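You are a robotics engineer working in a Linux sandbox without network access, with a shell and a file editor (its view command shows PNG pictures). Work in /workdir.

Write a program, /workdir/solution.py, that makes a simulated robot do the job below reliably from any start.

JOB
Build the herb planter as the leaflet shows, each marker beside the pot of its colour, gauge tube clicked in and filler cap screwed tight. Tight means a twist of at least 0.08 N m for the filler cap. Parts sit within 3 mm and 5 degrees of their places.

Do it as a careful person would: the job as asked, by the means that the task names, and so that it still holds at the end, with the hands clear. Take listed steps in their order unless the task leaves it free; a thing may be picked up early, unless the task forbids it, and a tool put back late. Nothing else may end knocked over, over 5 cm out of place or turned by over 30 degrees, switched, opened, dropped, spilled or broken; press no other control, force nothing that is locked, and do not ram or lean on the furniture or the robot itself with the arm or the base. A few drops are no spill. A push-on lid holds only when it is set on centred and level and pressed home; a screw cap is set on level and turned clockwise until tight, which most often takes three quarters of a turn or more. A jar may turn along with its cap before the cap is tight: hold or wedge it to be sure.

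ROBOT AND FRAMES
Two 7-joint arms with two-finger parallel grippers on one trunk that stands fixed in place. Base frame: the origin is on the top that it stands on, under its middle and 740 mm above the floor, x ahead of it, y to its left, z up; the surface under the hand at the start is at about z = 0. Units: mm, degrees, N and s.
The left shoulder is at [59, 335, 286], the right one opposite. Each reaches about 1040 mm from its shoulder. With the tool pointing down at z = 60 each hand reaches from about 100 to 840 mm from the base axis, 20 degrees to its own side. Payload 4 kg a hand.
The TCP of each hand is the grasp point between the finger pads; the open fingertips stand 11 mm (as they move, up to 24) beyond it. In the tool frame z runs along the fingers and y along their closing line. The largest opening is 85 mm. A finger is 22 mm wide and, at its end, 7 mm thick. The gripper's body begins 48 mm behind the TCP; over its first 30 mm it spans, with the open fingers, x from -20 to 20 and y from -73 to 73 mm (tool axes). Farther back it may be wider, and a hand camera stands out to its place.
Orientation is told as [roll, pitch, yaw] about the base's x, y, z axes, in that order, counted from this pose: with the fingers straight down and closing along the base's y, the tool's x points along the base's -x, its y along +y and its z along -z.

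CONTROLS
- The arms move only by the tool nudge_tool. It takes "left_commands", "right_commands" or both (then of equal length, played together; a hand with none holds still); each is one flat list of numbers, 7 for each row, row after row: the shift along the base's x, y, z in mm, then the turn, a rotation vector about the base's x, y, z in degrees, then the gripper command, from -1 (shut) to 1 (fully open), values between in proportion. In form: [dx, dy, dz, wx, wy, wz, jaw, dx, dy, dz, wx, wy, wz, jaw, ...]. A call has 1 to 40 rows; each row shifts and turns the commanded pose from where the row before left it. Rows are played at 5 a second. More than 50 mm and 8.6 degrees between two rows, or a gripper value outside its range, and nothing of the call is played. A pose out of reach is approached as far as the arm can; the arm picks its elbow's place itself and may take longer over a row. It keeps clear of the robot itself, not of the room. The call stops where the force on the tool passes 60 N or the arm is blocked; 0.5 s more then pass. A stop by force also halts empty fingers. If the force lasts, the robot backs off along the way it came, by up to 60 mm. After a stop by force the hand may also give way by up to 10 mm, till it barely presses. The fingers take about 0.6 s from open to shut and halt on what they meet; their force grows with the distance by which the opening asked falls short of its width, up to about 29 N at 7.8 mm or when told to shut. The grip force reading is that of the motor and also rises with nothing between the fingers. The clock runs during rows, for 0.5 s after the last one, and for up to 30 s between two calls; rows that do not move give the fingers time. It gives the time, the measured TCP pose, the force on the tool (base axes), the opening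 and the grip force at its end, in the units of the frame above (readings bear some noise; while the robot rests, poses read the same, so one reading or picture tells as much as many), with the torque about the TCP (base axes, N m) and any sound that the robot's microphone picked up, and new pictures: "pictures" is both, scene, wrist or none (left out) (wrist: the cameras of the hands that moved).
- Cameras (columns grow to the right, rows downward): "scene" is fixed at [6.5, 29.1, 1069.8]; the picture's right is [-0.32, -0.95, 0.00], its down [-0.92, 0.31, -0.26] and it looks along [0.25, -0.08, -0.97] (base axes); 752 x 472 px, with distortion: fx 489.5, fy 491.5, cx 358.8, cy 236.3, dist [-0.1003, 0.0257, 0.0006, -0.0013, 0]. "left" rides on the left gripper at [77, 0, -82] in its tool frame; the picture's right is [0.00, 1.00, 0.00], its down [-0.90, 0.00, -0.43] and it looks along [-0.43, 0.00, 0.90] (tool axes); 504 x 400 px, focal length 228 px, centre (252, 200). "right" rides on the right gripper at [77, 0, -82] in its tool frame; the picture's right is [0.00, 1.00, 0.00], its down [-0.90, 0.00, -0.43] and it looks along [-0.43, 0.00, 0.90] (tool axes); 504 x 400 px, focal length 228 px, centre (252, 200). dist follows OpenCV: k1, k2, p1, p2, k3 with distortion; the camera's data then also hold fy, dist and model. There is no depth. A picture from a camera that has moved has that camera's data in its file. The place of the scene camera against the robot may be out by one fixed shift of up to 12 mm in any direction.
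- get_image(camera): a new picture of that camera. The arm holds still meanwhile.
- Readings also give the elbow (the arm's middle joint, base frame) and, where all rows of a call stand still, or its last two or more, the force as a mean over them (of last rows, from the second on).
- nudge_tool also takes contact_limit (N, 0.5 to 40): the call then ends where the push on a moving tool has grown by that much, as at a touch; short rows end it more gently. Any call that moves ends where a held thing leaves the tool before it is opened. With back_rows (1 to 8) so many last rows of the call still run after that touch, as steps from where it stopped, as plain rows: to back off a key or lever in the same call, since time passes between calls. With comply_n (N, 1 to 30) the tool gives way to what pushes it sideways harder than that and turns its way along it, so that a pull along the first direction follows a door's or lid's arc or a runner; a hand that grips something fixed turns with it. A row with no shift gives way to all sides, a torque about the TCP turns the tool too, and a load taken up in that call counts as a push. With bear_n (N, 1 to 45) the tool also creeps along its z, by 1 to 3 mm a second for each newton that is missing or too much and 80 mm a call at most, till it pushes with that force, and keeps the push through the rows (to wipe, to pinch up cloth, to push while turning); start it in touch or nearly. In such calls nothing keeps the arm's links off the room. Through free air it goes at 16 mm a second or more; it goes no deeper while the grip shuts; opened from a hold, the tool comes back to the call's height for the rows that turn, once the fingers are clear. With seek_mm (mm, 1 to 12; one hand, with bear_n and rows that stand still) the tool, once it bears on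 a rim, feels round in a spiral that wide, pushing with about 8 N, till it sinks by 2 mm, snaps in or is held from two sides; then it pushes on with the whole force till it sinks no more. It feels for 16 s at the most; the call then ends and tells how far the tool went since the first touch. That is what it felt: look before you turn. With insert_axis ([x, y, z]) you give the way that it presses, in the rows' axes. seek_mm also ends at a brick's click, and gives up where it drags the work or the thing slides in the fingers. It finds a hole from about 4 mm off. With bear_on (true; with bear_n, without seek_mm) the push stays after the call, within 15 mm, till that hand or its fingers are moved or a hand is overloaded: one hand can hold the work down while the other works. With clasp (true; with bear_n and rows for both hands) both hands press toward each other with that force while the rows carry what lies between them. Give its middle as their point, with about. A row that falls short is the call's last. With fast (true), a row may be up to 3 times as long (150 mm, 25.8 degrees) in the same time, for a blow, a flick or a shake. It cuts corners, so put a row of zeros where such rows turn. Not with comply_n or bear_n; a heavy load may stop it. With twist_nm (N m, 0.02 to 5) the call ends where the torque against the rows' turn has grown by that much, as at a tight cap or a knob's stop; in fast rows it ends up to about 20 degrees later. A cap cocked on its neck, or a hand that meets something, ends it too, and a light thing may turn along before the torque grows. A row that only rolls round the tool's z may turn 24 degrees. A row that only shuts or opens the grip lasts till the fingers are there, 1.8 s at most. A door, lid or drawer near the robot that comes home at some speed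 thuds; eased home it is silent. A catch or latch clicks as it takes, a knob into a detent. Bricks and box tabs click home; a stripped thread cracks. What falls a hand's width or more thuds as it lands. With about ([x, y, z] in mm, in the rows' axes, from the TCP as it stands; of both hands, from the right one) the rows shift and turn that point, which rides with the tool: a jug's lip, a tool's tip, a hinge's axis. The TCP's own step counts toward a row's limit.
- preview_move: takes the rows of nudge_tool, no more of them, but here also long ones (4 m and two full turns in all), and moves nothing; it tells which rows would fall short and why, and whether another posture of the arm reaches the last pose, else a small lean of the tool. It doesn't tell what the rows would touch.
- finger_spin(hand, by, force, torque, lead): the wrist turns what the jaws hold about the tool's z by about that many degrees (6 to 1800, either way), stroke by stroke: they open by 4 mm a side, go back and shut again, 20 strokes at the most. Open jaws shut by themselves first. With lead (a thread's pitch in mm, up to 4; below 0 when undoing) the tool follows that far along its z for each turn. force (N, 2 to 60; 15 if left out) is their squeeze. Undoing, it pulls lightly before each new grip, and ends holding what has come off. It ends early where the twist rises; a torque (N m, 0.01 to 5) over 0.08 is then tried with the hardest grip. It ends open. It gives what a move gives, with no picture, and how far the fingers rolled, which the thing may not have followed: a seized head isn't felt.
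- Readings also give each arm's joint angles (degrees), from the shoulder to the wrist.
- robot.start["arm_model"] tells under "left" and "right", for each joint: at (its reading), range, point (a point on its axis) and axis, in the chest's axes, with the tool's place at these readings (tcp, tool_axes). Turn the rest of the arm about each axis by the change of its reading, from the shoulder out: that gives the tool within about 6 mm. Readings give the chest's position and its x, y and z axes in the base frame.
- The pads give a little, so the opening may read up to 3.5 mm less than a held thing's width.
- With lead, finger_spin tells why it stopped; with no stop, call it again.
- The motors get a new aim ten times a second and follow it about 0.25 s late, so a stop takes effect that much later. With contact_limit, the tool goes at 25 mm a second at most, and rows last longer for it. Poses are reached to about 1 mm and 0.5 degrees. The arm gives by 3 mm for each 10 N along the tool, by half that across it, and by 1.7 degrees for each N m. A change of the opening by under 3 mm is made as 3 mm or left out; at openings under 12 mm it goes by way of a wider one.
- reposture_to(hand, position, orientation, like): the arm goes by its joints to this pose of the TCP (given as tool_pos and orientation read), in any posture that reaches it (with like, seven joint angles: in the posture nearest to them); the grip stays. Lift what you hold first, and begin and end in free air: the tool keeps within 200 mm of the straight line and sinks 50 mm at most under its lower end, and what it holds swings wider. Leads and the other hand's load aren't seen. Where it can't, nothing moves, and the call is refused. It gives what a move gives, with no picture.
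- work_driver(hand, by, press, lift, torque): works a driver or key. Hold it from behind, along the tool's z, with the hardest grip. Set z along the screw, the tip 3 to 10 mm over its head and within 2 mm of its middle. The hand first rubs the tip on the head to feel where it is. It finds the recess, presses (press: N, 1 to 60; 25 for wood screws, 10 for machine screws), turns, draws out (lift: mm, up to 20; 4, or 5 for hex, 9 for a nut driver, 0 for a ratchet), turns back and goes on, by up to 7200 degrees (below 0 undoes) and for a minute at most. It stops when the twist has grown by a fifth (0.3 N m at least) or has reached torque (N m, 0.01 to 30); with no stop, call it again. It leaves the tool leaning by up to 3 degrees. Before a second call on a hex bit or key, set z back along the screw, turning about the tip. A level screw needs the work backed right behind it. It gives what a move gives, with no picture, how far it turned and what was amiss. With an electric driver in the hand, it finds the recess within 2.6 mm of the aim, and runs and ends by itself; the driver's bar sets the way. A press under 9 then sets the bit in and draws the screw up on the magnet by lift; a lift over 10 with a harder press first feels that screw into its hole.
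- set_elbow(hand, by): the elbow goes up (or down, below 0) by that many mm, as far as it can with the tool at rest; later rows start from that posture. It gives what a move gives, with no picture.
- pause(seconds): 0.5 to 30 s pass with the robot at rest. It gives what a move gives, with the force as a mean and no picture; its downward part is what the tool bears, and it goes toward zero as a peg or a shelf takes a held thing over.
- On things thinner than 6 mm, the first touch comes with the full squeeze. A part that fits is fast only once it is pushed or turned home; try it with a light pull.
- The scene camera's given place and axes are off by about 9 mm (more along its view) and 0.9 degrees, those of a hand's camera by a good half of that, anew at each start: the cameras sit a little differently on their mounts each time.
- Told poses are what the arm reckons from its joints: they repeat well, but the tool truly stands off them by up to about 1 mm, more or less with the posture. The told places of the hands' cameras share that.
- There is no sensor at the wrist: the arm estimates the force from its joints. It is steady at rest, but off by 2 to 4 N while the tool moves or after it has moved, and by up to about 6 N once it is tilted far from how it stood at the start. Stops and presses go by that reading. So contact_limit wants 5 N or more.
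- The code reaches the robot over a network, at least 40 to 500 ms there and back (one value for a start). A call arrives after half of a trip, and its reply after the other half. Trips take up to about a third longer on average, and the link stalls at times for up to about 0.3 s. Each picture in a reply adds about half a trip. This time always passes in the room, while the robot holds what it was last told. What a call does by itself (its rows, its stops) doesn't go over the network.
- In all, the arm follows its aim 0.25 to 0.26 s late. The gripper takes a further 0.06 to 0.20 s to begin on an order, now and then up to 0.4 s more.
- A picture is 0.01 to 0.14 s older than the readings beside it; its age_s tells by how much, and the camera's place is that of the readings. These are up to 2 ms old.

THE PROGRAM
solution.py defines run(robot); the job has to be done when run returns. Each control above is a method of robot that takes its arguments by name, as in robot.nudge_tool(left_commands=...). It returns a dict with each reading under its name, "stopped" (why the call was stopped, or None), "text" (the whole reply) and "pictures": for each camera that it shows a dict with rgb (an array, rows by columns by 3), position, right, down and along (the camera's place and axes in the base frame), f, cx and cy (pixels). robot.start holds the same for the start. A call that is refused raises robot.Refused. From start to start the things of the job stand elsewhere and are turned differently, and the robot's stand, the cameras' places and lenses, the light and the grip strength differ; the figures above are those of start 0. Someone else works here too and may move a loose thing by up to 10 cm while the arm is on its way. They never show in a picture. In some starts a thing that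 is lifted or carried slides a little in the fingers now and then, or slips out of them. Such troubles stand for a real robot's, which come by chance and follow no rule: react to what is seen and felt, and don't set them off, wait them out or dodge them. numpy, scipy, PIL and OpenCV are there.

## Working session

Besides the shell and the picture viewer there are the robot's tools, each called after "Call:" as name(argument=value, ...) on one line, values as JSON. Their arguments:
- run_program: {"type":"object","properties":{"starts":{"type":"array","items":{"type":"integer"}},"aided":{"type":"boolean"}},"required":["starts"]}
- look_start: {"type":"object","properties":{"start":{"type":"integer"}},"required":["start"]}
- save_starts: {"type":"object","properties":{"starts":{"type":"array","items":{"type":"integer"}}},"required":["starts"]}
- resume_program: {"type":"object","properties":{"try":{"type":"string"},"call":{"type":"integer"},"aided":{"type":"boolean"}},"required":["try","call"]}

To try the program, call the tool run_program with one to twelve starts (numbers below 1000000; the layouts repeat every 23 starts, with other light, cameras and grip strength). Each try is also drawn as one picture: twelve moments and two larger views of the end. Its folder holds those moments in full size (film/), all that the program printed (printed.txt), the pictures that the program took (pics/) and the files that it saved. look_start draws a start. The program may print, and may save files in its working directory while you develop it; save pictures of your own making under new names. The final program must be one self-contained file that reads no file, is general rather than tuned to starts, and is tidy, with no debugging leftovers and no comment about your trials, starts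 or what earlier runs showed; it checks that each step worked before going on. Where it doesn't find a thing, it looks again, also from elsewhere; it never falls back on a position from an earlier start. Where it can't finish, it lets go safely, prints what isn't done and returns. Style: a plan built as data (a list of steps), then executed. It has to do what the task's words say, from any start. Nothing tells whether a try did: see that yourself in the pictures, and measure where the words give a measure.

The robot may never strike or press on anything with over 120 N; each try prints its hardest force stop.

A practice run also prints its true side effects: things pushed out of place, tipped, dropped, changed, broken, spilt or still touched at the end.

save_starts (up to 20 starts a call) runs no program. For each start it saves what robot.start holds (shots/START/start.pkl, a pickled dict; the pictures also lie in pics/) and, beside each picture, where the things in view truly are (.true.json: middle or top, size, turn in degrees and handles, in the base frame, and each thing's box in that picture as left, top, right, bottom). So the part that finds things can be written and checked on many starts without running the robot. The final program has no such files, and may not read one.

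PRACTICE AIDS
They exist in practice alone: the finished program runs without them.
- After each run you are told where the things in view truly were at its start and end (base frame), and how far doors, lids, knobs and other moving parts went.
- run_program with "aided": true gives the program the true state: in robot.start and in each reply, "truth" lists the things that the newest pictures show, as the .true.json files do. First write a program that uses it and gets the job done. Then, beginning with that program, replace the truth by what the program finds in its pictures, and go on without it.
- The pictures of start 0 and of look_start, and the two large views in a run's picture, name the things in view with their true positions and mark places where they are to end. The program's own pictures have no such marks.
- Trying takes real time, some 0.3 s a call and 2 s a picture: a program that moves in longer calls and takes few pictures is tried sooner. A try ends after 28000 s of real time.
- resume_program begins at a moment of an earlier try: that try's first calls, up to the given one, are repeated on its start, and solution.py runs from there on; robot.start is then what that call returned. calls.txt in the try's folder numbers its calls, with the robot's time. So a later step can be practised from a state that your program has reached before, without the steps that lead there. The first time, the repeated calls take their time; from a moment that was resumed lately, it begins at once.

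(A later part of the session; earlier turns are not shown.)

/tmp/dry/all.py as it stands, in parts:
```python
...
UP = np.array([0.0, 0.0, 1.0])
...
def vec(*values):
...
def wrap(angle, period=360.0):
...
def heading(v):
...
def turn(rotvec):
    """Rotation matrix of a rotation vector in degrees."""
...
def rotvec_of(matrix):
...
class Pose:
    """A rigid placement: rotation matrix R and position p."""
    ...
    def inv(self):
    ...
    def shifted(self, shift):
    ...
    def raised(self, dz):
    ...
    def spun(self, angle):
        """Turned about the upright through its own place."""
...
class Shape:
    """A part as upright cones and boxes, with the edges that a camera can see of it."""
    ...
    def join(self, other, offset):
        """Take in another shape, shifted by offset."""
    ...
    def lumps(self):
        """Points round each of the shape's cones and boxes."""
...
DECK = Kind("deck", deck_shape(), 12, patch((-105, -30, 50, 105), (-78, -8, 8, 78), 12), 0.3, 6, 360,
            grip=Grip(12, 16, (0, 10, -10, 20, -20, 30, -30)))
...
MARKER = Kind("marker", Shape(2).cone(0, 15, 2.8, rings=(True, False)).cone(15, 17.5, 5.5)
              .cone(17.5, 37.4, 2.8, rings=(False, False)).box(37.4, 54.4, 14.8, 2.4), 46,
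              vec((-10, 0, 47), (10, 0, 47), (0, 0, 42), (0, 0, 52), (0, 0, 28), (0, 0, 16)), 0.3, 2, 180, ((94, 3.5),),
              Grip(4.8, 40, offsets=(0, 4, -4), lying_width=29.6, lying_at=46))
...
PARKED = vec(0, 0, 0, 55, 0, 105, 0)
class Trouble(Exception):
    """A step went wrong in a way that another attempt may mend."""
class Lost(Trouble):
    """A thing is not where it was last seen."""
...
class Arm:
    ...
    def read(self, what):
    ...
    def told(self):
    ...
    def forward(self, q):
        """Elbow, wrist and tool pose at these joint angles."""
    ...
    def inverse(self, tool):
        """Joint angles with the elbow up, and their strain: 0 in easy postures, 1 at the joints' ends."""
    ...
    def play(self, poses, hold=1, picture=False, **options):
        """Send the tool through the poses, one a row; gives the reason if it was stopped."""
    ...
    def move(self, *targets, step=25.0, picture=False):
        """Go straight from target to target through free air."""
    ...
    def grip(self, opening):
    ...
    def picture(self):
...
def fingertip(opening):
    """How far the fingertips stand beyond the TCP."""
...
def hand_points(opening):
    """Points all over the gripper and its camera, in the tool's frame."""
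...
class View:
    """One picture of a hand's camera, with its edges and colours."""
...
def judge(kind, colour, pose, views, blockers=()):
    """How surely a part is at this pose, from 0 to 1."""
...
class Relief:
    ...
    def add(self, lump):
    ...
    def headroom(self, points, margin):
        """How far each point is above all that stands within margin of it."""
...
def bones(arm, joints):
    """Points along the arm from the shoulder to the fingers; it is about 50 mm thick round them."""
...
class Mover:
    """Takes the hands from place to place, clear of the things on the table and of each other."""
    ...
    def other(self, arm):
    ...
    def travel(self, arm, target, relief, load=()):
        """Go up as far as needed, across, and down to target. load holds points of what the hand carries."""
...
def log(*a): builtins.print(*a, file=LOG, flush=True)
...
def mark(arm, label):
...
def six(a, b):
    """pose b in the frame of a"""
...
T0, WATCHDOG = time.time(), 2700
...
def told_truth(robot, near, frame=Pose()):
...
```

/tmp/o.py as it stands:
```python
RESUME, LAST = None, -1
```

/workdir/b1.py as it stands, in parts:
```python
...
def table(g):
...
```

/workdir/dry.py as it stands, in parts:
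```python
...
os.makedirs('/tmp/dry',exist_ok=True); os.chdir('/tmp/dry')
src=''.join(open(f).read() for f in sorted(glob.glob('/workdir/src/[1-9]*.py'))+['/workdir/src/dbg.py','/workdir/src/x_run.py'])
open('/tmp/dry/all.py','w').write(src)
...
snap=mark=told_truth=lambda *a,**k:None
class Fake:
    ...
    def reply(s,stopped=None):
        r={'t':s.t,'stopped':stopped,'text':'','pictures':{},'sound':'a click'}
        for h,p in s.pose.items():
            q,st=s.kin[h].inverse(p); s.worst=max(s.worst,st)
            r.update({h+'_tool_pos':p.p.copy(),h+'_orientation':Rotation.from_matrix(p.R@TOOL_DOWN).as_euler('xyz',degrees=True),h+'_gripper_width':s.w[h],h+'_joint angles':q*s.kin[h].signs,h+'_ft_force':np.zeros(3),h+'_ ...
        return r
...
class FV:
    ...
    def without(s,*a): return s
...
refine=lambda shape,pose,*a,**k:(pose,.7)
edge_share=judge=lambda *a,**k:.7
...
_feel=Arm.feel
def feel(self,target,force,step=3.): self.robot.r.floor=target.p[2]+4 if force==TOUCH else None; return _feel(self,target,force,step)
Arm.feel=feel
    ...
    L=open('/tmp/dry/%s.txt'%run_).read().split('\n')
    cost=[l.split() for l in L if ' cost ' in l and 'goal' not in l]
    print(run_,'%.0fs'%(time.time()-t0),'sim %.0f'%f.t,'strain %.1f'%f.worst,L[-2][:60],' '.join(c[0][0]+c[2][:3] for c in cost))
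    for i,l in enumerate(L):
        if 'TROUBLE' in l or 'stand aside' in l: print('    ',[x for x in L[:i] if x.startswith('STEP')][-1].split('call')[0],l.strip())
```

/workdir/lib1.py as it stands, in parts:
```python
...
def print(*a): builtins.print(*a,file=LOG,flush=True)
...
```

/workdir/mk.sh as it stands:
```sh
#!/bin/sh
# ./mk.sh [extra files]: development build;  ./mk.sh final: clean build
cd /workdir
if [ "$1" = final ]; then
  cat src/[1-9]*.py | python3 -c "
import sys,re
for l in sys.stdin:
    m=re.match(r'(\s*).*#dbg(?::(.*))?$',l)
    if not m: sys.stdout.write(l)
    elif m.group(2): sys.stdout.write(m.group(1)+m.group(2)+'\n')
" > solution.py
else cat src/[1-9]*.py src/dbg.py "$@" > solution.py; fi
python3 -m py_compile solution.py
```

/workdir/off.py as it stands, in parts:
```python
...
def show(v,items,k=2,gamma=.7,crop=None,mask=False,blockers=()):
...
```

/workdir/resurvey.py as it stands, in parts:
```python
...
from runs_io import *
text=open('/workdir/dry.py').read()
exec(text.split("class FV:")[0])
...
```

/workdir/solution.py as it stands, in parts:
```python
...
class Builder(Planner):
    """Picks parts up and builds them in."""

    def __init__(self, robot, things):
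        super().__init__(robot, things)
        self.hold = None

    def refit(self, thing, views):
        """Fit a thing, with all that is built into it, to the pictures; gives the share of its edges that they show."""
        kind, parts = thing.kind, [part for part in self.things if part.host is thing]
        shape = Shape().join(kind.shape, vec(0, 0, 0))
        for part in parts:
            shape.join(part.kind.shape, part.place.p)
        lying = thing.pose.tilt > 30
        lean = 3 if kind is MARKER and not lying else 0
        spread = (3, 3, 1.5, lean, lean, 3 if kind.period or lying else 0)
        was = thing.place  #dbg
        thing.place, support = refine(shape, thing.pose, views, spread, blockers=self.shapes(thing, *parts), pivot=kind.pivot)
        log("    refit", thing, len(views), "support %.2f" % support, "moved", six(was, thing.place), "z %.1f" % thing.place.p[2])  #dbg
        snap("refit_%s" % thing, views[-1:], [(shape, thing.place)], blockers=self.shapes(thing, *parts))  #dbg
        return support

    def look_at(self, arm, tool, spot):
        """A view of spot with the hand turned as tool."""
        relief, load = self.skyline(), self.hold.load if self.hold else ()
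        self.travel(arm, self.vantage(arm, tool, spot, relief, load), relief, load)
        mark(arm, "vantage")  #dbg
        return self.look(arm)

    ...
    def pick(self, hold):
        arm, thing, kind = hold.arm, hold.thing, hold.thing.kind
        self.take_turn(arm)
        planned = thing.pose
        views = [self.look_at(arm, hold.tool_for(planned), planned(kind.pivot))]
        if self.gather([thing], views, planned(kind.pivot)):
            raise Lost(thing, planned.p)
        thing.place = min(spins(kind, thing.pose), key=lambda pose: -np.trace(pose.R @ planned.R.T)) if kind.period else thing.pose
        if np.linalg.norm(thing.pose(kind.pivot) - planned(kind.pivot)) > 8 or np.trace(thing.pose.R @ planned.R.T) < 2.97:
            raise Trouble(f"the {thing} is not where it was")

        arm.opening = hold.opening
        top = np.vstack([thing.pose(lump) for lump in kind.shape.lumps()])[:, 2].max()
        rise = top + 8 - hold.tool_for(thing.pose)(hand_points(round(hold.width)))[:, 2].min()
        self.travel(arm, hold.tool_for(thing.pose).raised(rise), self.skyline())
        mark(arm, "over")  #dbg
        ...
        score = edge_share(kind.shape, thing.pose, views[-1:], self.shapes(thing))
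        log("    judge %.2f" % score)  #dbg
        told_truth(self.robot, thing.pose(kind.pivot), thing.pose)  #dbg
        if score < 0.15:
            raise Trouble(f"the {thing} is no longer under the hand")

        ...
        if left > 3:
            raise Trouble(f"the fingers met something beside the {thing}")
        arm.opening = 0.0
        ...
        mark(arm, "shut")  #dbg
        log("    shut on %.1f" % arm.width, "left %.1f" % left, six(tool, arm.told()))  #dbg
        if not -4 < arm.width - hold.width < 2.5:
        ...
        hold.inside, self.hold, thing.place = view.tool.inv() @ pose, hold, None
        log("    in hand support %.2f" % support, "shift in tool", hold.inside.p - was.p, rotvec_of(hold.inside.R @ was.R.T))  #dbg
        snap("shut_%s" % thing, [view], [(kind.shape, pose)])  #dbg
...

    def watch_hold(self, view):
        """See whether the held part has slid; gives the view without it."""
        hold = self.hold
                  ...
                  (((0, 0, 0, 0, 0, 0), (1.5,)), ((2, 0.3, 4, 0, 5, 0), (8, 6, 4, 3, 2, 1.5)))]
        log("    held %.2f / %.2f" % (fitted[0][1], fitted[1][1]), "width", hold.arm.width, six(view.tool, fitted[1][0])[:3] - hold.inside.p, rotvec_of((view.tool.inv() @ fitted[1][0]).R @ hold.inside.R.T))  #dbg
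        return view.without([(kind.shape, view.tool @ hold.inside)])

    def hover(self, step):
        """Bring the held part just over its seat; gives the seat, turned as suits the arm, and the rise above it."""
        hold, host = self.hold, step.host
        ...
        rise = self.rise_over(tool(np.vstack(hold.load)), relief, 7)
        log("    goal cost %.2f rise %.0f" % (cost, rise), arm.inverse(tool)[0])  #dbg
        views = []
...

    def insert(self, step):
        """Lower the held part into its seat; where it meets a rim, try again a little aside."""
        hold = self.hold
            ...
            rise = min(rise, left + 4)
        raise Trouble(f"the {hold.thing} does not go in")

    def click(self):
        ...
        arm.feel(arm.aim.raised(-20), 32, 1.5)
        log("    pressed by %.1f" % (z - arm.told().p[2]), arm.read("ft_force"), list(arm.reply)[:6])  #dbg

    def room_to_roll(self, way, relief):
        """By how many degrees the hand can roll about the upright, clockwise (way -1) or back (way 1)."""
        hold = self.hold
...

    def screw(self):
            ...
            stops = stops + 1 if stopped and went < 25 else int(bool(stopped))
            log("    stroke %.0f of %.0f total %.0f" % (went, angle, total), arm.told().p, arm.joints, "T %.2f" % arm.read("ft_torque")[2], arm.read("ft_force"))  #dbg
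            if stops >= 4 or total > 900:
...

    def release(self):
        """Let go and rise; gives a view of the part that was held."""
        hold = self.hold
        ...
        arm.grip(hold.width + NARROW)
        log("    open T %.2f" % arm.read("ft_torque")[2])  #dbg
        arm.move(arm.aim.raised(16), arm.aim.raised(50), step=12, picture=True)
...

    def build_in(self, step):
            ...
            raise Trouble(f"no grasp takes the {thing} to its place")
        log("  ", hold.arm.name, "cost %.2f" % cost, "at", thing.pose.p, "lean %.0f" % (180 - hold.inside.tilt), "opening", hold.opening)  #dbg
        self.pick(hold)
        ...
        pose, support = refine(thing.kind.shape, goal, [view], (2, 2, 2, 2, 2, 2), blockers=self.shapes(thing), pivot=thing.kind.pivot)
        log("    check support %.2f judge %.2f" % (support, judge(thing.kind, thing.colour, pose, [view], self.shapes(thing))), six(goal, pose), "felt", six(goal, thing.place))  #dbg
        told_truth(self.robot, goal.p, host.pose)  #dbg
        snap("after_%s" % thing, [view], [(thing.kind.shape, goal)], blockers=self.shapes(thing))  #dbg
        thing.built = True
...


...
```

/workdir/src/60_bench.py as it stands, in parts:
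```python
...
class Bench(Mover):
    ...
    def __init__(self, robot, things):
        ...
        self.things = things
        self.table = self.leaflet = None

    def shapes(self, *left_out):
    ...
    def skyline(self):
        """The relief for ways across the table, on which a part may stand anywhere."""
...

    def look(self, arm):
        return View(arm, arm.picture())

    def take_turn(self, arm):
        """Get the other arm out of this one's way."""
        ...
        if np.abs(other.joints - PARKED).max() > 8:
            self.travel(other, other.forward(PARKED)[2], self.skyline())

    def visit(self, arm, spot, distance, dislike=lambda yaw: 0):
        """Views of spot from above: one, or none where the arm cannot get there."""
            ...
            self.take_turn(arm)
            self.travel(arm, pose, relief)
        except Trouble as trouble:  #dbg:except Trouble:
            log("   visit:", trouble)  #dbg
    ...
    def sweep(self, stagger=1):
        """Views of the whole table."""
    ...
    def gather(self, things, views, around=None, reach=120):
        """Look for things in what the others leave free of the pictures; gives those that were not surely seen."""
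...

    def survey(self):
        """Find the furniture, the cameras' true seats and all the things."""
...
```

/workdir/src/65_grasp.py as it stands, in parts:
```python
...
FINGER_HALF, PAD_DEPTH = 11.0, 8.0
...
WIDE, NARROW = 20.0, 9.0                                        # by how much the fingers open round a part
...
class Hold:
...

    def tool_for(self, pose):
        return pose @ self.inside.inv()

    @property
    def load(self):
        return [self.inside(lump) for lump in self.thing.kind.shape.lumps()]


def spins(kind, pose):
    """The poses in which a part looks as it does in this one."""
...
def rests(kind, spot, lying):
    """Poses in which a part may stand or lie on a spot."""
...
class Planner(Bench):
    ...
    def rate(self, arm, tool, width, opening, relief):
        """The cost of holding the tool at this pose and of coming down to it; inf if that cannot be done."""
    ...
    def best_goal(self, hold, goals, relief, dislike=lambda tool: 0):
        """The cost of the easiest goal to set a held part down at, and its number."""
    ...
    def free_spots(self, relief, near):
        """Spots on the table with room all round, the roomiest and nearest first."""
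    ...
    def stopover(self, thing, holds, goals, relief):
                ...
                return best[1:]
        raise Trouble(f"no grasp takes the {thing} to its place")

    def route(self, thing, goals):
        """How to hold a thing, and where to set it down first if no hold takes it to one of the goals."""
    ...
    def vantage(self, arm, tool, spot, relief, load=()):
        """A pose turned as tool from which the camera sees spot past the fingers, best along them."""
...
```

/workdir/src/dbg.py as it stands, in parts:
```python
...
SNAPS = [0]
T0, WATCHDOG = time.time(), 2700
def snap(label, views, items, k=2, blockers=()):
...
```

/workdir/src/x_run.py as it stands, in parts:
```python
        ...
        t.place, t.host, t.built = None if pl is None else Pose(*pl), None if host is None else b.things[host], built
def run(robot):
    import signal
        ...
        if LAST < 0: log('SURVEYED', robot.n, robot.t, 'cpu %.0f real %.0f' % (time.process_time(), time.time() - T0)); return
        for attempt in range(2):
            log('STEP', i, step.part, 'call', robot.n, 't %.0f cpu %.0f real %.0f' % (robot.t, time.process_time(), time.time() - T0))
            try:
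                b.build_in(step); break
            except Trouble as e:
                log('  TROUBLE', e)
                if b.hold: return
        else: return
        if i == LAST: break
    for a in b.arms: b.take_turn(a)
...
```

```bash
cd /workdir; python3 - <<'E'
p='src/60_bench.py'; s=open(p).read()
s=s.replace('''        self.table = self.leaflet = None
''','''        self.table = self.leaflet = self.hold = None
''')
s=s.replace('''    def look(self, arm):
        return View(arm, arm.picture())
''','''    def load(self, arm):
        return self.hold.load if self.hold and self.hold.arm is arm else ()

    def look(self, arm):
        return View(arm, arm.picture())
''')
s=s.replace("self.travel(other, other.forward(PARKED)[2], self.skyline())","self.travel(other, other.forward(PARKED)[2], self.skyline(), self.load(other))")
s=s.replace("            self.travel(arm, pose, relief)\n","            self.travel(arm, pose, relief, self.load(arm))\n")
s=s.replace('''    def survey(self):''','''    def hunt(self, thing, around):
        """Look for a thing near a point, then from other sides, then all over the table."""
        arm = min(self.arms, key=lambda arm: (bool(self.load(arm)), abs(np.linalg.norm((around - arm.shoulder)[:2]) - 450)))
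        spot, views, used = around * (1, 1, 0), [], []
        for distance in (300, 230, 300, 230):
            views += self.visit(arm, spot, distance, lambda yaw: sum(max(0, 120 - abs(wrap(yaw - other))) for other in used) / 20)
            used.append(heading(arm.aim.R[:, 1]) - 90)
            if len(views) > 1 and not self.gather([thing], views, spot, 220):
                return
        for stagger in (1, -1):
            views += self.sweep(stagger)
            if not self.gather([thing], views):
                return
        if thing.place is None:
            raise Trouble(f"the {thing} is nowhere to be seen")

    def survey(self):''')
open(p,'w').write(s)
E
cat > src/70_job.py <<'E'


# ---------------------------------------------------------------- handling

TOUCH = 6.0
PECKS = [vec(np.cos(a), np.sin(a), 0) * r for r, angles in ((1.2, (0, 180, 60, 240, 120, 300)), (2.3, range(0, 360, 60)))
         for a in np.radians(angles)]


def likeness(a, b):
    """3 where two poses are turned alike, less the more they differ."""
    return np.trace(a.R @ b.R.T)


class Builder(Planner):
    """Picks parts up and builds them in."""

    def refit(self, thing, views):
        """Fit a thing, with all that is built into it, to the pictures; gives the share of its edges that they show."""
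        kind, parts = thing.kind, [part for part in self.things if part.host is thing]
        shape = Shape().join(kind.shape, vec(0, 0, 0))
        for part in parts:
            shape.join(part.kind.shape, part.place.p)
        lying = thing.pose.tilt > 30
        lean = 3 if kind is MARKER and not lying else 0
        spread = (3, 3, 1.5, lean, lean, 3 if kind.period or lying else 0)
        was = thing.place  #dbg
        thing.place, support = refine(shape, thing.pose, views, spread, blockers=self.shapes(thing, *parts), pivot=kind.pivot)
        log("    refit", thing, len(views), "support %.2f" % support, "moved", six(was, thing.place), "z %.1f" % thing.place.p[2])  #dbg
        snap("refit_%s" % thing, views[-1:], [(shape, thing.place)], blockers=self.shapes(thing, *parts))  #dbg
        return support

    def look_at(self, arm, tool, spot):
        """A view of spot with the hand turned as tool."""
        relief = self.skyline()
        self.travel(arm, self.vantage(arm, tool, spot, relief, self.load(arm)), relief, self.load(arm))
        mark(arm, "vantage")  #dbg
        return self.look(arm)

    def pick(self, hold):
        arm, thing, kind = hold.arm, hold.thing, hold.thing.kind
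        self.take_turn(arm)
        planned = thing.pose
        views = [self.look_at(arm, hold.tool_for(planned), planned(kind.pivot))]
        self.refit(thing, views)
        score = judge(kind, thing.colour, thing.pose, views, self.shapes(thing))
        log("    judge %.2f" % score)  #dbg
        if score < kind.sure + 0.1 and self.gather([thing], views, planned(kind.pivot)):
            raise Lost(thing, planned(kind.pivot))
        thing.place = max(spins(kind, thing.pose), key=lambda pose: likeness(pose, planned))
        if np.linalg.norm(thing.pose(kind.pivot) - planned(kind.pivot)) > 8 or likeness(thing.pose, planned) < 2.97:
            raise Trouble(f"the {thing} is not where it was")

        arm.opening = hold.opening
        top = np.vstack([thing.pose(lump) for lump in kind.shape.lumps()])[:, 2].max()
        rise = top + 8 - hold.tool_for(thing.pose)(hand_points(round(hold.width)))[:, 2].min()
        self.travel(arm, hold.tool_for(thing.pose).raised(rise), self.skyline())
        mark(arm, "over")  #dbg
        views.append(self.look(arm))
        self.refit(thing, views)
        score = edge_share(kind.shape, thing.pose, views[-1:], self.shapes(thing))
        log("    share %.2f" % score)  #dbg
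        told_truth(self.robot, thing.pose(kind.pivot), thing.pose)  #dbg
        if score < 0.15:
            raise Trouble(f"the {thing} is no longer under the hand")

        tool = hold.tool_for(thing.pose)
        arm.move(tool.raised(rise), step=5)
        left = arm.feel(tool, 10)
        if left > 3:
            raise Trouble(f"the fingers met something beside the {thing}")
        arm.opening = 0.0
        arm.play([], hold=4, picture=True)
        mark(arm, "shut")  #dbg
        log("    shut on %.1f" % arm.width, "left %.1f" % left, six(tool, arm.told()))  #dbg
        if not hold.narrowest < arm.width < hold.width + 2.5:
            width = arm.width
            arm.grip(hold.opening)
            raise Trouble(f"the fingers shut to {width:.0f} mm on the {thing}")
        view = self.look(arm)
        was = hold.inside  #dbg
        turns = 1.5 if kind.period or thing.pose.tilt > 30 else 0
        pose, support = refine(kind.shape, thing.pose, [view], (0.3, 1, 0, turns * (kind is MARKER), 0, turns), (3, 2, 1.5, 1.5),
                               self.shapes(thing), turn([0, 0, heading(tool.R[:, 1]) - 90]), kind.pivot)
        hold.inside = view.tool.inv() @ pose
        hold.seen = self.fit_in_hand(hold, hold.inside, view, (3, 2, 1.5, 1.5), self.shapes(thing))[0]
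        self.hold, thing.place = hold, None
        log("    in hand support %.2f" % support, "shift in tool", hold.inside.p - was.p, rotvec_of(hold.inside.R @ was.R.T))  #dbg
        snap("shut_%s" % thing, [view], [(kind.shape, pose)])  #dbg
        arm.move(arm.aim.raised(24), step=8)

    @staticmethod
    def fit_in_hand(hold, inside, view, radii, blockers=()):
        """The pose in the tool's frame that the picture shows of a held part, free to slide between the pads."""
        pad = inside.inv()(vec(0, 0, fingertip(hold.width) - PAD_DEPTH))
        pose, support = refine(hold.thing.kind.shape, view.tool @ inside, [view], (2, 0.3, 4, 0, 5, 0), radii, blockers, view.tool.R, pad)
        return view.tool.inv() @ pose, support

    def watch_hold(self, view):
        """See whether the held part has slid; gives the view without it."""
        hold = self.hold
        shape = hold.thing.kind.shape
        before = refine(shape, view.tool @ hold.seen, [view], (0,) * 6, (1.5,))[1]
        seen, support = self.fit_in_hand(hold, hold.seen, view, (8, 6, 4, 3, 2, 1.5))
        slid = seen @ hold.seen.inv() @ hold.inside
        log("    held %.2f / %.2f" % (before, support), "width", hold.arm.width, six(hold.inside, slid))  #dbg
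        if support > before + 0.12 and np.linalg.norm((hold.inside.inv() @ slid).p * (1, 1, 0.5)) > 1:
            log("    SLID")  #dbg
            snap("slid_%s" % hold.thing, [view], [(shape, view.tool @ seen), (shape, view.tool @ hold.seen)])  #dbg
            hold.inside, hold.seen = slid, seen
        return view.without([(shape, view.tool @ hold.inside)])

    def aim_for(self, goals, relief, dislike=lambda tool: 0):
        """Which of the goals suits the arm, and how far over it the held part is clear of all else."""
        hold = self.hold
        cost, which = self.best_goal(hold, goals, relief, dislike)
        if cost == np.inf:
            hold.troubles += 1
            raise Trouble(f"the {hold.thing} cannot be set down as it is held")
        tool = hold.tool_for(goals[which])
        rise = 7 - min(0, relief.headroom(tool(np.vstack(hold.load)), 4).min())
        log("    goal cost %.2f rise %.0f" % (cost, rise), hold.arm.inverse(tool)[0])  #dbg
        return which, rise

    def hover(self, step):
        """Bring the held part just over its seat; gives the seat, turned as suits the arm, and the rise above it."""
        hold, host = self.hold, step.host
        arm = hold.arm
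        self.take_turn(arm)
        seats = spins(hold.thing.kind, step.seat)
        dislike = (lambda tool: -arm.inverse(tool)[0][6] / 100) if step.finish == "screw" else (lambda tool: 0)
        which, rise = self.aim_for([host.pose @ seat for seat in seats], self.relief(), dislike)
        seat, views = seats[which], []
        if hold.thing.kind is not DECK:
            views.append(self.watch_hold(self.look_at(arm, hold.tool_for(host.pose @ seat), (host.pose @ seat).p + UP * rise)))
            if self.refit(host, views) < 0.35:
                raise Lost(host, host.pose.p)
        self.travel(arm, hold.tool_for(host.pose @ seat).raised(rise), self.skyline(), hold.load)
        mark(arm, "hover")  #dbg
        views.append(self.watch_hold(self.look(arm)))
        if hold.thing.kind is not DECK:
            self.refit(host, views)
        return seat, rise

    def insert(self, step):
        """Lower the held part into its seat; where it meets a rim, try again a little aside."""
        hold = self.hold
        arm = hold.arm
        seat, rise = self.hover(step)
        for shift in [vec(0, 0, 0)] + PECKS:
            tool = hold.tool_for(step.host.pose @ seat)
            target = tool.shifted(turn([0, 0, heading(tool.R[:, 1]) - 90]) @ shift)
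            arm.move(Pose(arm.aim.R, (*arm.aim.p[:2], target.p[2] + rise)), target.raised(rise), step=5)
            left = arm.feel(target.raised(-6), TOUCH) - 6
            log("    lowered", shift, "left %.1f" % left, "off", six(target, arm.told()), "F", arm.read("ft_force"))  #dbg
            if arm.width < hold.narrowest:
                raise Trouble(f"the {hold.thing} has left the fingers")
            if left < -5:
                raise Lost(step.host, step.host.pose.p)
            if left < step.slack:
                return seat
            rise = min(rise, left + 4)
        raise Trouble(f"the {hold.thing} does not go in")

    def click(self):
        arm = self.hold.arm
        z = arm.told().p[2]  #dbg
        arm.feel(arm.aim.raised(-20), 30, 1.5)
        log("    pressed by %.1f" % (z - arm.told().p[2]), arm.read("ft_force"), list(arm.reply))  #dbg
        arm.move(arm.aim.raised(-0.2 * min(0, arm.read("ft_force")[2]) * 0), step=2)  #dbg

    def room_to_roll(self, way, relief):
        """By how many degrees the hand can roll about the upright, clockwise (way -1) or back (way 1)."""
        hold = self.hold
        for angle in range(0, 250, 10):
            tool = hold.arm.aim.spun(way * (angle + 10)).raised(7)
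            if way * hold.arm.inverse(tool)[0][6] > 125 or self.rate(hold.arm, tool, hold.width, hold.width + 12, relief) > 3:
                break
        return angle

    def screw(self):
        hold = self.hold
        arm, relief = hold.arm, self.relief()
        total, stops = 0.0, 0
        for _ in range(20):
            if self.room_to_roll(-1, relief) < 30:
                arm.grip(hold.width + 12)
                log("    open T %.2f" % arm.read("ft_torque")[2])  #dbg
                back = self.room_to_roll(1, relief)
                if back < 30:
                    raise Trouble(f"the hand has no room to turn the {hold.thing}")
                arm.move(arm.aim.spun(back / 2), arm.aim.spun(back))
                arm.grip(0)
                log("    regrip", back, arm.joints, arm.width, arm.told().p, "T %.2f" % arm.read("ft_torque")[2])  #dbg
            angle, before = self.room_to_roll(-1, relief), arm.told()
            stopped = arm.play([arm.aim.spun(-a) for a in range(6, angle + 1, 6)], hold=3, bear_n=8, twist_nm=0.25)
            went = (10 - rotvec_of(arm.told().R @ before.R.T)[2]) % 360 - 10
            total += went
            stops = stops + 1 if stopped and went < 25 else int(bool(stopped))
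            log("    stroke %.0f of %.0f total %.0f" % (went, angle, total), arm.told().p, arm.joints, "T %.2f" % arm.read("ft_torque")[2], arm.read("ft_force"))  #dbg
            if stops >= 4 or total > 900:
                return

    def release(self):
        """Let go and rise; gives a view of the part that was held."""
        hold = self.hold
        arm = hold.arm
        hold.thing.place, self.hold = arm.told() @ hold.inside, None
        arm.grip(hold.width + NARROW)
        log("    open T %.2f" % arm.read("ft_torque")[2])  #dbg
        arm.move(arm.aim.raised(16), arm.aim.raised(50), step=12, picture=True)
        mark(arm, "after")  #dbg
        return self.look(arm)

    def set_down(self, rest):
        """Set the held part down on the table."""
        hold = self.hold
        arm, thing = hold.arm, hold.thing
        self.take_turn(arm)
        goals = [rest] if rest.tilt > 30 else spins(thing.kind, rest)
        which, rise = self.aim_for(goals, self.relief())
        self.travel(arm, hold.tool_for(goals[which]).raised(rise + 10), self.skyline(), hold.load)
        self.watch_hold(self.look(arm))
        left = arm.feel(hold.tool_for(goals[which]).raised(-6), TOUCH) - 6
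        log("    set down, left %.1f" % left)  #dbg
        if left > 5:
            raise Trouble(f"something is in the way of the {thing}")
        view = self.release()
        thing.place = rest
        snap("aside_%s" % thing, [view], [(thing.kind.shape, rest)])  #dbg

    def put_away(self):
        """Set the held part down on a free spot, upright if it can be."""
        hold, relief = self.hold, self.relief()
        kind = hold.thing.kind
        for lying, spot in itertools.product((False, True)[:1 + bool(kind.lying)], self.free_spots(relief, hold.arm.aim.p)):
            for rest in rests(kind, spot, lying):
                if self.best_goal(hold, [rest] if lying else spins(kind, rest), relief)[0] < 2:
                    return self.set_down(rest)
        raise Trouble(f"there is no room to set the {hold.thing} down")

    def fetch(self, step):
        """Take a step's part in a hold that suits its seat, by way of the table where that is needed."""
        thing = step.part
        for _ in range(3):
            hold, rest = self.route(thing, spins(thing.kind, step.host.pose @ step.seat))
            log("  ", hold.arm.name, "at", thing.pose.p, "lean %.0f" % (180 - hold.tool_for(thing.pose).tilt), "opening", hold.opening, hold.arm.inverse(hold.tool_for(thing.pose))[0])  #dbg
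            self.pick(hold)
            if rest is None:
                return
            self.set_down(rest)
        raise Trouble(f"no grasp takes the {thing} to its place")

    def build_in(self, step):
        thing, host = step.part, step.host
        if self.hold is None:
            self.fetch(step)
        seat = self.insert(step)
        if step.finish:
            getattr(self, step.finish)()
        view = self.release()
        goal = host.pose @ seat
        pose, support = refine(thing.kind.shape, goal, [view], (2, 2, 2, 2, 2, 2), blockers=self.shapes(thing), pivot=thing.kind.pivot)
        log("    check support %.2f judge %.2f" % (support, judge(thing.kind, thing.colour, pose, [view], self.shapes(thing))), six(goal, pose), "felt", six(goal, thing.place))  #dbg
        told_truth(self.robot, goal.p, host.pose)  #dbg
        snap("after_%s" % thing, [view], [(thing.kind.shape, goal)], blockers=self.shapes(thing))  #dbg
        thing.built = True
        if thing.kind is DECK:
            thing.place = goal
        else:
            thing.host, thing.place = host, step.seat

    def recover(self, trouble):
        """Get back to a known state after a trouble."""
        hold = self.hold
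        if hold and hold.arm.grip(0) < hold.narrowest:
            self.hold = None
            log("  DROPPED at", hold.arm.told().p)  #dbg
            return self.hunt(hold.thing, hold.arm.told().p)
        if isinstance(trouble, Lost):
            self.hunt(trouble.thing, trouble.around)
        if hold:
            hold.troubles += 1
            if hold.troubles > 1:
                self.put_away()

    def carry_out(self, step, attempts=8):
        trouble = None
        for _ in range(attempts):
            try:
                if trouble:
                    self.recover(trouble)
                if self.hold is None and step.part.place is None:
                    self.hunt(step.part, self.table.p)
                return self.build_in(step)
            except Trouble as new:
                log("  TROUBLE", new)  #dbg
                trouble = new
        raise trouble
E
python3 - <<'E'
p='/workdir/src/65_grasp.py'; s=open(p).read()
s=s.replace('''    def tool_for(self, pose):''','''    @property
    def narrowest(self):
        """The least opening that the fingers read while they have the thing."""
        return max(self.width - 4, 1.5)

    def tool_for(self, pose):''')
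open(p,'w').write(s)
p='/workdir/src/x_run.py'; s=open(p).read()
a=s.index("        for attempt in range(2):"); b=s.index("        if i == LAST")
s=s[:a]+'''        log('STEP', i, step.part, 'call', robot.n, 't %.0f cpu %.0f real %.0f' % (robot.t, time.process_time(), time.time() - T0))
        try: b.carry_out(step, ATTEMPTS)
        except Trouble as e:
            log('GIVEN UP', e); return
'''+s[b:]
s=s.replace("def run(robot):","ATTEMPTS = 4\ndef run(robot):")
open(p,'w').write(s)
p='/workdir/dry.py'; s=open(p).read()
s=s.replace("target.p[2]+4 if force==TOUCH","target.p[2]+6 if force==TOUCH")
a=s.index("    cost=[l.split()"); b=s.index("    for i,l in enumerate(L):")
s=s[:a]+'''    cost=[l.split()[-1][:3] for l in L if 'direct cost' in l]
    print(run_,'%.0fs'%(time.time()-t0),'sim %.0f'%f.t,'strain %.1f'%f.worst,L[-2][:60],' '.join(cost))
'''+s[b:]
open(p,'w').write(s)
E
timeout 200 python3 dry.py 014_start0:6; grep -vE "held|refit|judge|share|in hand|check" /tmp/dry/014_start0.txt | head -50 | cut -c1-170
```

```text
014_start0 9s sim 590 strain 0.7 END 379 590.2255254600133 1.7 inf 2.2 0.1 3.2 0.8 2.0 0.5 0.1 0.8 0.5 1.5 1.5 1.5 1.7
STEP 6 filler cap call 150 t 0 cpu 0 real 0
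   direct cost 1.71
   left at [ 445.3 -121.9    0.7] lean 0 opening 60.6 [-49.5  54.9   0.   72.6   0.   52.6  49.5]
    shut on 40.6 left 0.0 [ 0.  0.  0.  0.  0. -0.]
    goal cost 0.15 rise 17 [-71.   54.7   0.   59.3  -0.   66.1 116.1]
    lowered [0. 0. 0.] left 0.0 off [ 0.  0.  0.  0.  0. -0.] F [0. 0. 0.]
    stroke 240 of 240 total 240 [ 265.  -266.3   92.1] [ -71.    54.7    0.    59.3    0.    66.1 -123.9] T 0.00 [0. 0. 0.]
    open T 0.00
    regrip 240 [-71.   54.7   0.   59.3  -0.   66.1 116.1] 40.6 [ 265.  -266.3   92.1] T 0.00
    stroke 240 of 240 total 480 [ 265.  -266.3   92.1] [ -71.    54.7    0.    59.3    0.    66.1 -123.9] T 0.00 [0. 0. 0.]
    open T 0.00
    regrip 240 [-71.   54.7   0.   59.3  -0.   66.1 116.1] 40.6 [ 265.  -266.3   92.1] T 0.00
    stroke 60 of 240 total 540 [ 265.  -266.3   92.1] [-71.   54.7   0.   59.3  -0.   66.1  56.1] T 0.50 [0. 0. 0.]
    stroke 0 of 180 total 540 [ 265.  -266.3   92.1] [-71.   54.7   0.   59.3  -0.   66.1  56.1] T 0.50 [0. 0. 0.]
    stroke 0 of 180 total 540 [ 265.  -266.3   92.1] [-71.   54.7   0.   59.3  -0.   66.1  56.1] T 0.50 [0. 0. 0.]
    stroke 0 of 180 total 540 [ 265.  -266.3   92.1] [-71.   54.7   0.   59.3  -0.   66.1  56.1] T 0.50 [0. 0. 0.]
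    open T 0.00
STEP 7 gauge tube call 175 t 75 cpu 1 real 1
   direct cost inf
   stopover cost 5.46 [ 606.3 -594.    16.2] yaw -60 tilt 95
   right at [ 469.4 -209.9   16.1] lean 0 opening 29.4 [ 16.   36.9   0.  117.8  -0.   25.3   3.6]
    shut on 20.4 left 0.0 [ 0.  0. -0. -0. -0. -0.]
    goal cost 0.09 rise 7 [-29.   53.8   0.   74.8   0.   51.4  59. ]
    set down, left 0.0
    open T 0.50
   direct cost 2.27
   right at [ 606.3 -594.    16.2] lean 50 opening 40.4 [-54.1  58.8   0.   93.8 -73.5  52.6 144.9]
    shut on 20.4 left -0.0 [-0.  0.  0. -0. -0. -0.]
    goal cost 1.02 rise 14 [ 39.6  42.9   0.  104.9  25.5  73.3  18.9]
    lowered [0. 0. 0.] left 0.0 off [0. 0. 0. 0. 0. 0.] F [0. 0. 0.]
    pressed by 20.0 [0. 0. 0.] ['t', 'stopped', 'text', 'pictures', 'sound', 'left_tool_pos', 'left_orientation', 'left_gripper_width', 'left_joint angles', 'left_ft_forc
    open T 0.50
STEP 8 green pot call 205 t 158 cpu 4 real 3
   direct cost 0.14
   right at [357.7 -13.3   0.4] lean 0 opening 77.0 [ 46.8  37.2   0.  107.8   0.   35.   -1.8]
    shut on 57.0 left 0.0 [ 0.  0.  0. -0.  0. -0.]
    goal cost 0.02 rise 35 [ 36.6  26.    0.  121.2  -0.   32.9  -6.6]
    lowered [0. 0. 0.] left 0.0 off [ 0.  0.  0.  0.  0. -0.] F [0. 0. 0.]
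    open T 0.00
STEP 9 purple pot call 219 t 191 cpu 4 real 4
   direct cost 3.28
   left at [137.4 124.6   0.5] lean 25 opening 77.0 [-60.1  34.6   0.  125.2   9.   44.8   7.3]
    shut on 57.0 left 0.0 [ 0.  0.  0.  0.  0. -0.]
    goal cost 1.62 rise 35 [-72.7  43.5   0.   90.3 -35.6  37.9 -95.3]
    lowered [0. 0. 0.] left 0.0 off [ 0.  0.  0. -0.  0. -0.] F [0. 0. 0.]
    open T 0.00
STEP 10 yellow pot call 234 t 235 cpu 5 real 4
   direct cost 0.84
   left at [112.5 -72.2   0.7] lean 12 opening 77.0 [-83.6  40.8   0.  100.4  -1.7  50.7  -5.2]
    shut on 57.0 left 0.0 [ 0.  0.  0.  0. -0.  0.]
```

```bash
cd /workdir; sed -i '/arm.move(arm.aim.raised(-0.2 \* min/d' src/70_job.py; sed -i 's/WATCHDOG = time.time(), 2700/WATCHDOG = time.time(), 4000/' src/dbg.py; timeout 500 python3 dry.py 015_start{1,2,4,5,7}; echo 'RESUME, LAST = None, 99' > /tmp/o.py; ./mk.sh src/x_run.py /tmp/o.py
```

```text
015_start1 11s sim 572 strain 1.0 GIVEN UP the left arm has no free way 1.2 0.7 1.9 1.6 0.4 inf 1.4 1.9 inf 2.2 0.5 2.8 0.7 2.0 1.9
     STEP 11 orange pot  TROUBLE the left arm has no free way
     STEP 11 orange pot  TROUBLE the left arm has no free way
     STEP 11 orange pot  TROUBLE the left arm has no free way
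     STEP 11 orange pot  TROUBLE the left arm has no free way
015_start2 31s sim 712 strain 0.7 GIVEN UP no grasp takes the green marker to its place 0.5 0.7 1.9 0.7 1.2 inf 2.1 2.0 1.0 inf 2.0 0.1 2.8 0.7 1.9 2.1 1.6 0.4 0.1 inf inf inf inf
     STEP 5 deck  TROUBLE the right arm has no free way
     STEP 5 deck  TROUBLE the right arm has no free way
     STEP 16 green marker  TROUBLE no grasp takes the green marker to its place
     STEP 16 green marker  TROUBLE no grasp takes the green marker to its place
     STEP 16 green marker  TROUBLE no grasp takes the green marker to its place
     STEP 16 green marker  TROUBLE no grasp takes the green marker to its place
015_start4 11s sim 781 strain 0.9 GIVEN UP the yellow marker was not found 1.1 0.5 0.0 1.7 0.7 2.4 1.7 inf 2.5 0.2 3.2 0.1 2.0 0.5 0.1 0.8 0.8 4.3 1.8
     STEP 18 yellow marker  TROUBLE the yellow marker was not found
     STEP 18 yellow marker  TROUBLE the yellow marker was not found
     STEP 18 yellow marker  TROUBLE the yellow marker was not found
     STEP 18 yellow marker  TROUBLE the yellow marker was not found
015_start5 12s sim 819 strain 0.9 END 369 818.8951900354132 1.1 0.7 0.7 1.6 0.7 2.6 1.7 inf 3.1 0.4 2.8 0.8 2.3 0.1 0.5 0.5 0.9 1.6 2.0 1.9 3.5
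015_start7 11s sim 820 strain 0.7 END 370 819.5467521912013 1.3 1.1 0.7 1.2 0.7 1.3 1.7 inf 2.4 0.3 3.2 0.8 3.7 0.2 0.5 0.8 0.8 3.3 3.2 3.5 1.4
```

```bash
cd /workdir; timeout 500 python3 dry.py 014_start0 015_start{3,6,8,9,10,11} | uniq; for r in 1 2; do grep -B9 -m1 TROUBLE /tmp/dry/015_start$r.txt | grep -vE "held|refit|judge|share|in hand|check" | cut -c1-170; done; grep -A14 "STEP 5" /tmp/dry/015_start1.txt | grep -vE "held|refit|judge|share|in hand|check" | cut -c1-170
```

```text
014_start0 12s sim 810 strain 0.7 END 368 809.9873826176413 1.1 0.7 0.7 1.2 1.0 3.0 1.7 inf 2.2 0.1 3.2 0.8 2.0 0.5 0.1 0.8 0.5 1.6 1.5 1.5 1.7
015_start3 10s sim 568 strain 0.8 GIVEN UP the right arm has no free way 1.0 0.8 0.7 0.8 0.7 1.5 1.7 inf 2.7 0.1 3.2 0.9 1.9 0.5 0.7 0.8 0.8 0.8
     STEP 13 dome  TROUBLE the right arm has no free way
015_start6 11s sim 811 strain 0.9 END 331 811.3647635845513 1.1 0.0 2.3 0.9 1.6 1.8 1.2 inf 2.7 0.3 2.9 0.2 1.9 0.7 0.4 0.1 0.8 1.9 2.9 2.0 1.9
015_start8 11s sim 591 strain 0.9 GIVEN UP the right arm has no free way 1.1 1.1 1.1 0.7 1.6 1.7 1.7 inf 3.3 0.1 3.2 0.5 2.8 0.1 0.7 1.6 1.5 1.5 1.5
     STEP 14 dome  TROUBLE the right arm has no free way
015_start9 11s sim 676 strain 0.8 GIVEN UP the left arm has no free way 2.0 0.5 1.6 2.0 0.5 3.1 1.7 inf 2.8 0.1 2.8 0.9 2.1 1.1 0.2 1.1 0.7
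     STEP 14 dome  TROUBLE the left arm has no free way
015_start10 27s sim 825 strain 1.1 GIVEN UP no grasp takes the orange marker to its place 1.2 0.8 0.1 1.4 1.4 0.8 3.0 1.3 inf 3.3 0.6 3.9 1.0 4.1 0.2 1.3 0.1 1.1 3.5 1.5 3.2 inf inf inf inf
     STEP 0 wick  TROUBLE the left arm has no free way
     STEP 19 orange marker  TROUBLE no grasp takes the orange marker to its place
015_start11 3s sim 114 strain 0.7 GIVEN UP the left arm has no free way 0.6 1.1 0.7 1.2 0.7 0.7 0.7
     STEP 3 wick  TROUBLE the left arm has no free way
    shut on 57.0 left 0.0 [ 0.  0.  0.  0.  0. -0.]
    goal cost 1.38 rise 35 [-77.1  59.1   0.   50.9 -10.4  76.7 125.2]
  TROUBLE the left arm has no free way
   direct cost 2.10
   right at [ 336.2 -444.3   -0. ] lean 30 opening 32.0 [-52.7  37.8   0.  130.6 -51.8  36.  -18.5]
    shut on 12.0 left 0.0 [ 0.  0.  0.  0.  0. -0.]
    goal cost 0.55 rise 14 [ 61.7  28.    0.  131.1  22.4  48.5  15.8]
  TROUBLE the right arm has no free way
STEP 5 deck call 95 t 170 cpu 3 real 2
   direct cost inf
   stopover cost 3.02 [ 250.8 -609.9    0. ] yaw 30 tilt 0
   right at [ 188.9 -539.8   -0.8] lean 20 opening 32.0 [-78.   33.2   0.  132.8 -29.4  31.1 -20.3]
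    shut on 12.0 left 0.0 [0. 0. 0. 0. 0. 0.]
    goal cost 0.28 rise 7 [-74.3  35.2   0.  125.1 -39.9  31.1 -39.2]
    set down, left 0.0
    open T 0.00
   direct cost 1.44
```

```bash
cd /workdir; cat > /tmp/t4.py <<'E'
exec(open('/workdir/dry.py').read().split("if __name__")[0])
_travel=Mover.travel
seen=set()
def why(self,arm,joints,relief,load):
    tool=arm.forward(joints)[2]; points=np.vstack([hand_points(round(arm.width))[::3],*load]); own=bones(arm,joints)
    gap=np.linalg.norm(own[:,None]-bones(self.other(arm),self.other(arm).joints),axis=2).min()
    return 'hand %.0f gap %.0f fore %.0f upper %.0f'%(relief.headroom(tool(points),20).min(),gap,relief.headroom(own[12:27],52).min(),relief.headroom(own[4:12],70).min())
def travel(self,arm,target,relief,load=()):
    try: return _travel(self,arm,target,relief,load)
    except Trouble:
        if RESUME not in seen:
            seen.add(RESUME); print(RESUME,arm.name,'from',arm.aim.p,arm.joints,'to',target.p,arm.inverse(target)[0],'other',self.other(arm).joints)
            for r in (0,60,150,280):
                q0,s0=arm.inverse(arm.aim.raised(r)); q1,s1=arm.inverse(target.raised(r))
                print('  ',r,'%.1f'%s0,why(self,arm,q0,relief,load),'| %.1f'%s1,why(self,arm,q1,relief,load),'| mid',why(self,arm,(q0+q1)/2,relief,load))
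        raise
Mover.travel=travel
for run_ in sys.argv[1:]:
    RESUME,LAST=(run_,0),99; f=Fake(); run(f)
E
timeout 500 python3 /tmp/t4.py 015_start{1,2,3,8,9,10,11}
```

```text
('015_start1', 0) left from [ 178.  -183.5  207.8] [-82.6  39.2   0.   69.5  -9.7  78.8 130.2] to [ 251.5 -264.4  127.3] [-77.1  57.1   0.   48.4 -10.3  81.1 124.4] other [  0.   0.   0.  55.   0. 105.   0.]
   0 0.1 hand 45 gap 125 fore 111 upper 364 | 0.1 hand -13 gap 148 fore 137 upper 315 | mid hand 8 gap 123 fore 181 upper 341
   60 0.0 hand 105 gap 126 fore 171 upper 369 | 0.4 hand 47 gap 148 fore 197 upper 322 | mid hand 68 gap 122 fore 241 upper 347
   150 0.6 hand 195 gap 124 fore 261 upper 369 | 1.1 hand 137 gap 149 fore 287 upper 320 | mid hand 159 gap 123 fore 331 upper 346
   280 2.3 hand 311 gap 120 fore 483 upper 341 | 2.3 hand 242 gap 114 fore 392 upper 315 | mid hand 266 gap 95 fore 439 upper 328
('015_start2', 0) right from [ 332.1 -451.3   66.4] [-52.7  33.6   0.  130.1 -47.1  39.  -24.3] to [ 224.2 -211.2  109.5] [ 61.7  25.7   0.  130.5  21.5  51.3  17.2] other [  0.   0.   0.  55.   0. 105.   0.]
   0 0.0 hand -61 gap 660 fore 85 upper 61 | 0.0 hand -18 gap 414 fore 128 upper 75 | mid hand -378 gap 625 fore 101 upper 69
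   60 0.0 hand -1 gap 660 fore 145 upper 78 | 0.0 hand 42 gap 414 fore 188 upper 87 | mid hand -326 gap 627 fore 158 upper 83
   150 0.0 hand 89 gap 660 fore 235 upper 91 | 0.0 hand 132 gap 415 fore 278 upper 95 | mid hand 72 gap 622 fore 245 upper 93
   280 0.0 hand 219 gap 660 fore 365 upper 96 | 0.7 hand 262 gap 407 fore 288 upper 96 | mid hand 194 gap 606 fore 372 upper 96
('015_start3', 0) right from [166.  323.7 190.1] [ 75.4  59.1   0.   32.5 -11.6  91.4 -75.4] to [133.  240.3  92.6] [ 76.5  49.3   0.   72.4 -13.3  61.9 -69.8] other [  0.   0.   0.  55.   0. 105.   0.]
   0 0.8 hand 79 gap 126 fore 222 upper 309 | 0.0 hand -18 gap 143 fore 125 upper 338 | mid hand 29 gap 124 fore 172 upper 324
   60 1.2 hand 139 gap 112 fore 282 upper 303 | 0.0 hand 42 gap 128 fore 185 upper 349 | mid hand 92 gap 106 fore 235 upper 327
   150 2.0 hand 216 gap 109 fore 359 upper 299 | 0.0 hand 132 gap 105 fore 275 upper 359 | mid hand -32 gap 102 fore 324 upper 331
   280 3.4 hand 302 gap 115 fore 445 upper 324 | 0.8 hand 262 gap 105 fore 405 upper 357 | mid hand 286 gap 105 fore 429 upper 341
('015_start8', 0) right from [139.1 256.5 173. ] [  78.2   38.3    0.    78.2   -9.8   54.9 -133.1] to [ 58.2 232.4  91.3] [  86.6   40.7    0.    91.4  -10.6   38.3 -138.8] other [  0.   0.   0.  55.   0. 105.   0.]
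   0 0.1 hand 62 gap 128 fore 205 upper 366 | 0.3 hand -275 gap 132 fore 124 upper 360 | mid hand -194 gap 120 fore -152 upper 363
   60 0.2 hand 122 gap 116 fore 265 upper 58 | 0.3 hand -215 gap 121 fore 184 upper 57 | mid hand -134 gap 110 fore -92 upper 57
   150 0.2 hand 212 gap 112 fore 355 upper 62 | 0.4 hand -125 gap 99 fore 274 upper 68 | mid hand -43 gap 94 fore -1 upper 65
   280 1.1 hand 342 gap 114 fore 485 upper 366 | 0.5 hand 5 gap 99 fore 404 upper 73 | mid hand -6 gap 90 fore 133 upper 62
('015_start9', 0) left from [ 183.5 -142.3  229.5] [-69.8  33.6   0.   75.7   8.9  79.   44.9] to [ 135.6 -206.8  162. ] [-76.5  43.5   0.   70.2  10.1  73.7  50.5] other [  0.   0.   0.  55.   0. 105.   0.]
   0 0.0 hand 21 gap 198 fore 211 upper 61 | 0.0 hand -18 gap 135 fore 171 upper 353 | mid hand 1 gap 161 fore 190 upper 365
   60 0.0 hand 81 gap 199 fore 271 upper 65 | 0.0 hand 42 gap 118 fore 231 upper 361 | mid hand 61 gap 160 fore 250 upper 56
   150 0.6 hand 171 gap 198 fore 361 upper 66 | 0.3 hand 132 gap 120 fore 321 upper 365 | mid hand 151 gap 159 fore 340 upper 58
   280 2.5 hand 293 gap 172 fore 482 upper 349 | 2.1 hand 261 gap 112 fore 450 upper 332 | mid hand 276 gap 140 fore 465 upper 341
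('015_start10', 0) left from [   0.3 -141.2  176.1] [-91.9  24.6   0.  102.5  11.6  44.7 129.2] to [  40.6 -208.    80.1] [-87.   40.3   0.   95.   14.7  37.5 120.8] other [  0.   0.   0.  55.  -0. 105.   0.]
   0 0.0 hand 78 gap 186 fore 208 upper 77 | 0.0 hand -273 gap 151 fore 112 upper 361 | mid hand 33 gap 170 fore 163 upper 63
   60 0.1 hand 138 gap 179 fore 268 upper 83 | 0.0 hand -213 gap 140 fore 172 upper 58 | mid hand 92 gap 145 fore 223 upper 72
   150 0.2 hand 228 gap 179 fore 358 upper 88 | 0.0 hand -123 gap 110 fore 262 upper 70 | mid hand 182 gap 141 fore 312 upper 80
   280 0.3 hand 358 gap 180 fore 488 upper 87 | 0.1 hand 7 gap 113 fore 392 upper 76 | mid hand 311 gap 143 fore 442 upper 82
('015_start11', 0) left from [ 133.  -255.   147.7] [-76.6  45.2   0.   69.5  13.2  65.5  86.1] to [ 150.5 -323.4   78.4] [-76.5  59.6   0.   52.3  12.9  68.3  86.7] other [  0.   0.   0.  55.   0. 105.   0.]
   0 0.0 hand 37 gap 128 fore 180 upper 349 | 0.0 hand -32 gap 132 fore 111 upper 307 | mid hand 4 gap 124 fore 147 upper 329
   60 0.0 hand 97 gap 107 fore 240 upper 357 | 0.2 hand 28 gap 119 fore 171 upper 317 | mid hand 64 gap 115 fore 208 upper 338
   150 0.0 hand 187 gap 107 fore 330 upper 362 | 0.7 hand 118 gap 102 fore 261 upper 324 | mid hand 155 gap 95 fore 298 upper 344
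   280 1.5 hand 317 gap 106 fore 460 upper 336 | 1.8 hand 238 gap 96 fore 381 upper 305 | mid hand 279 gap 99 fore 107 upper 321
```

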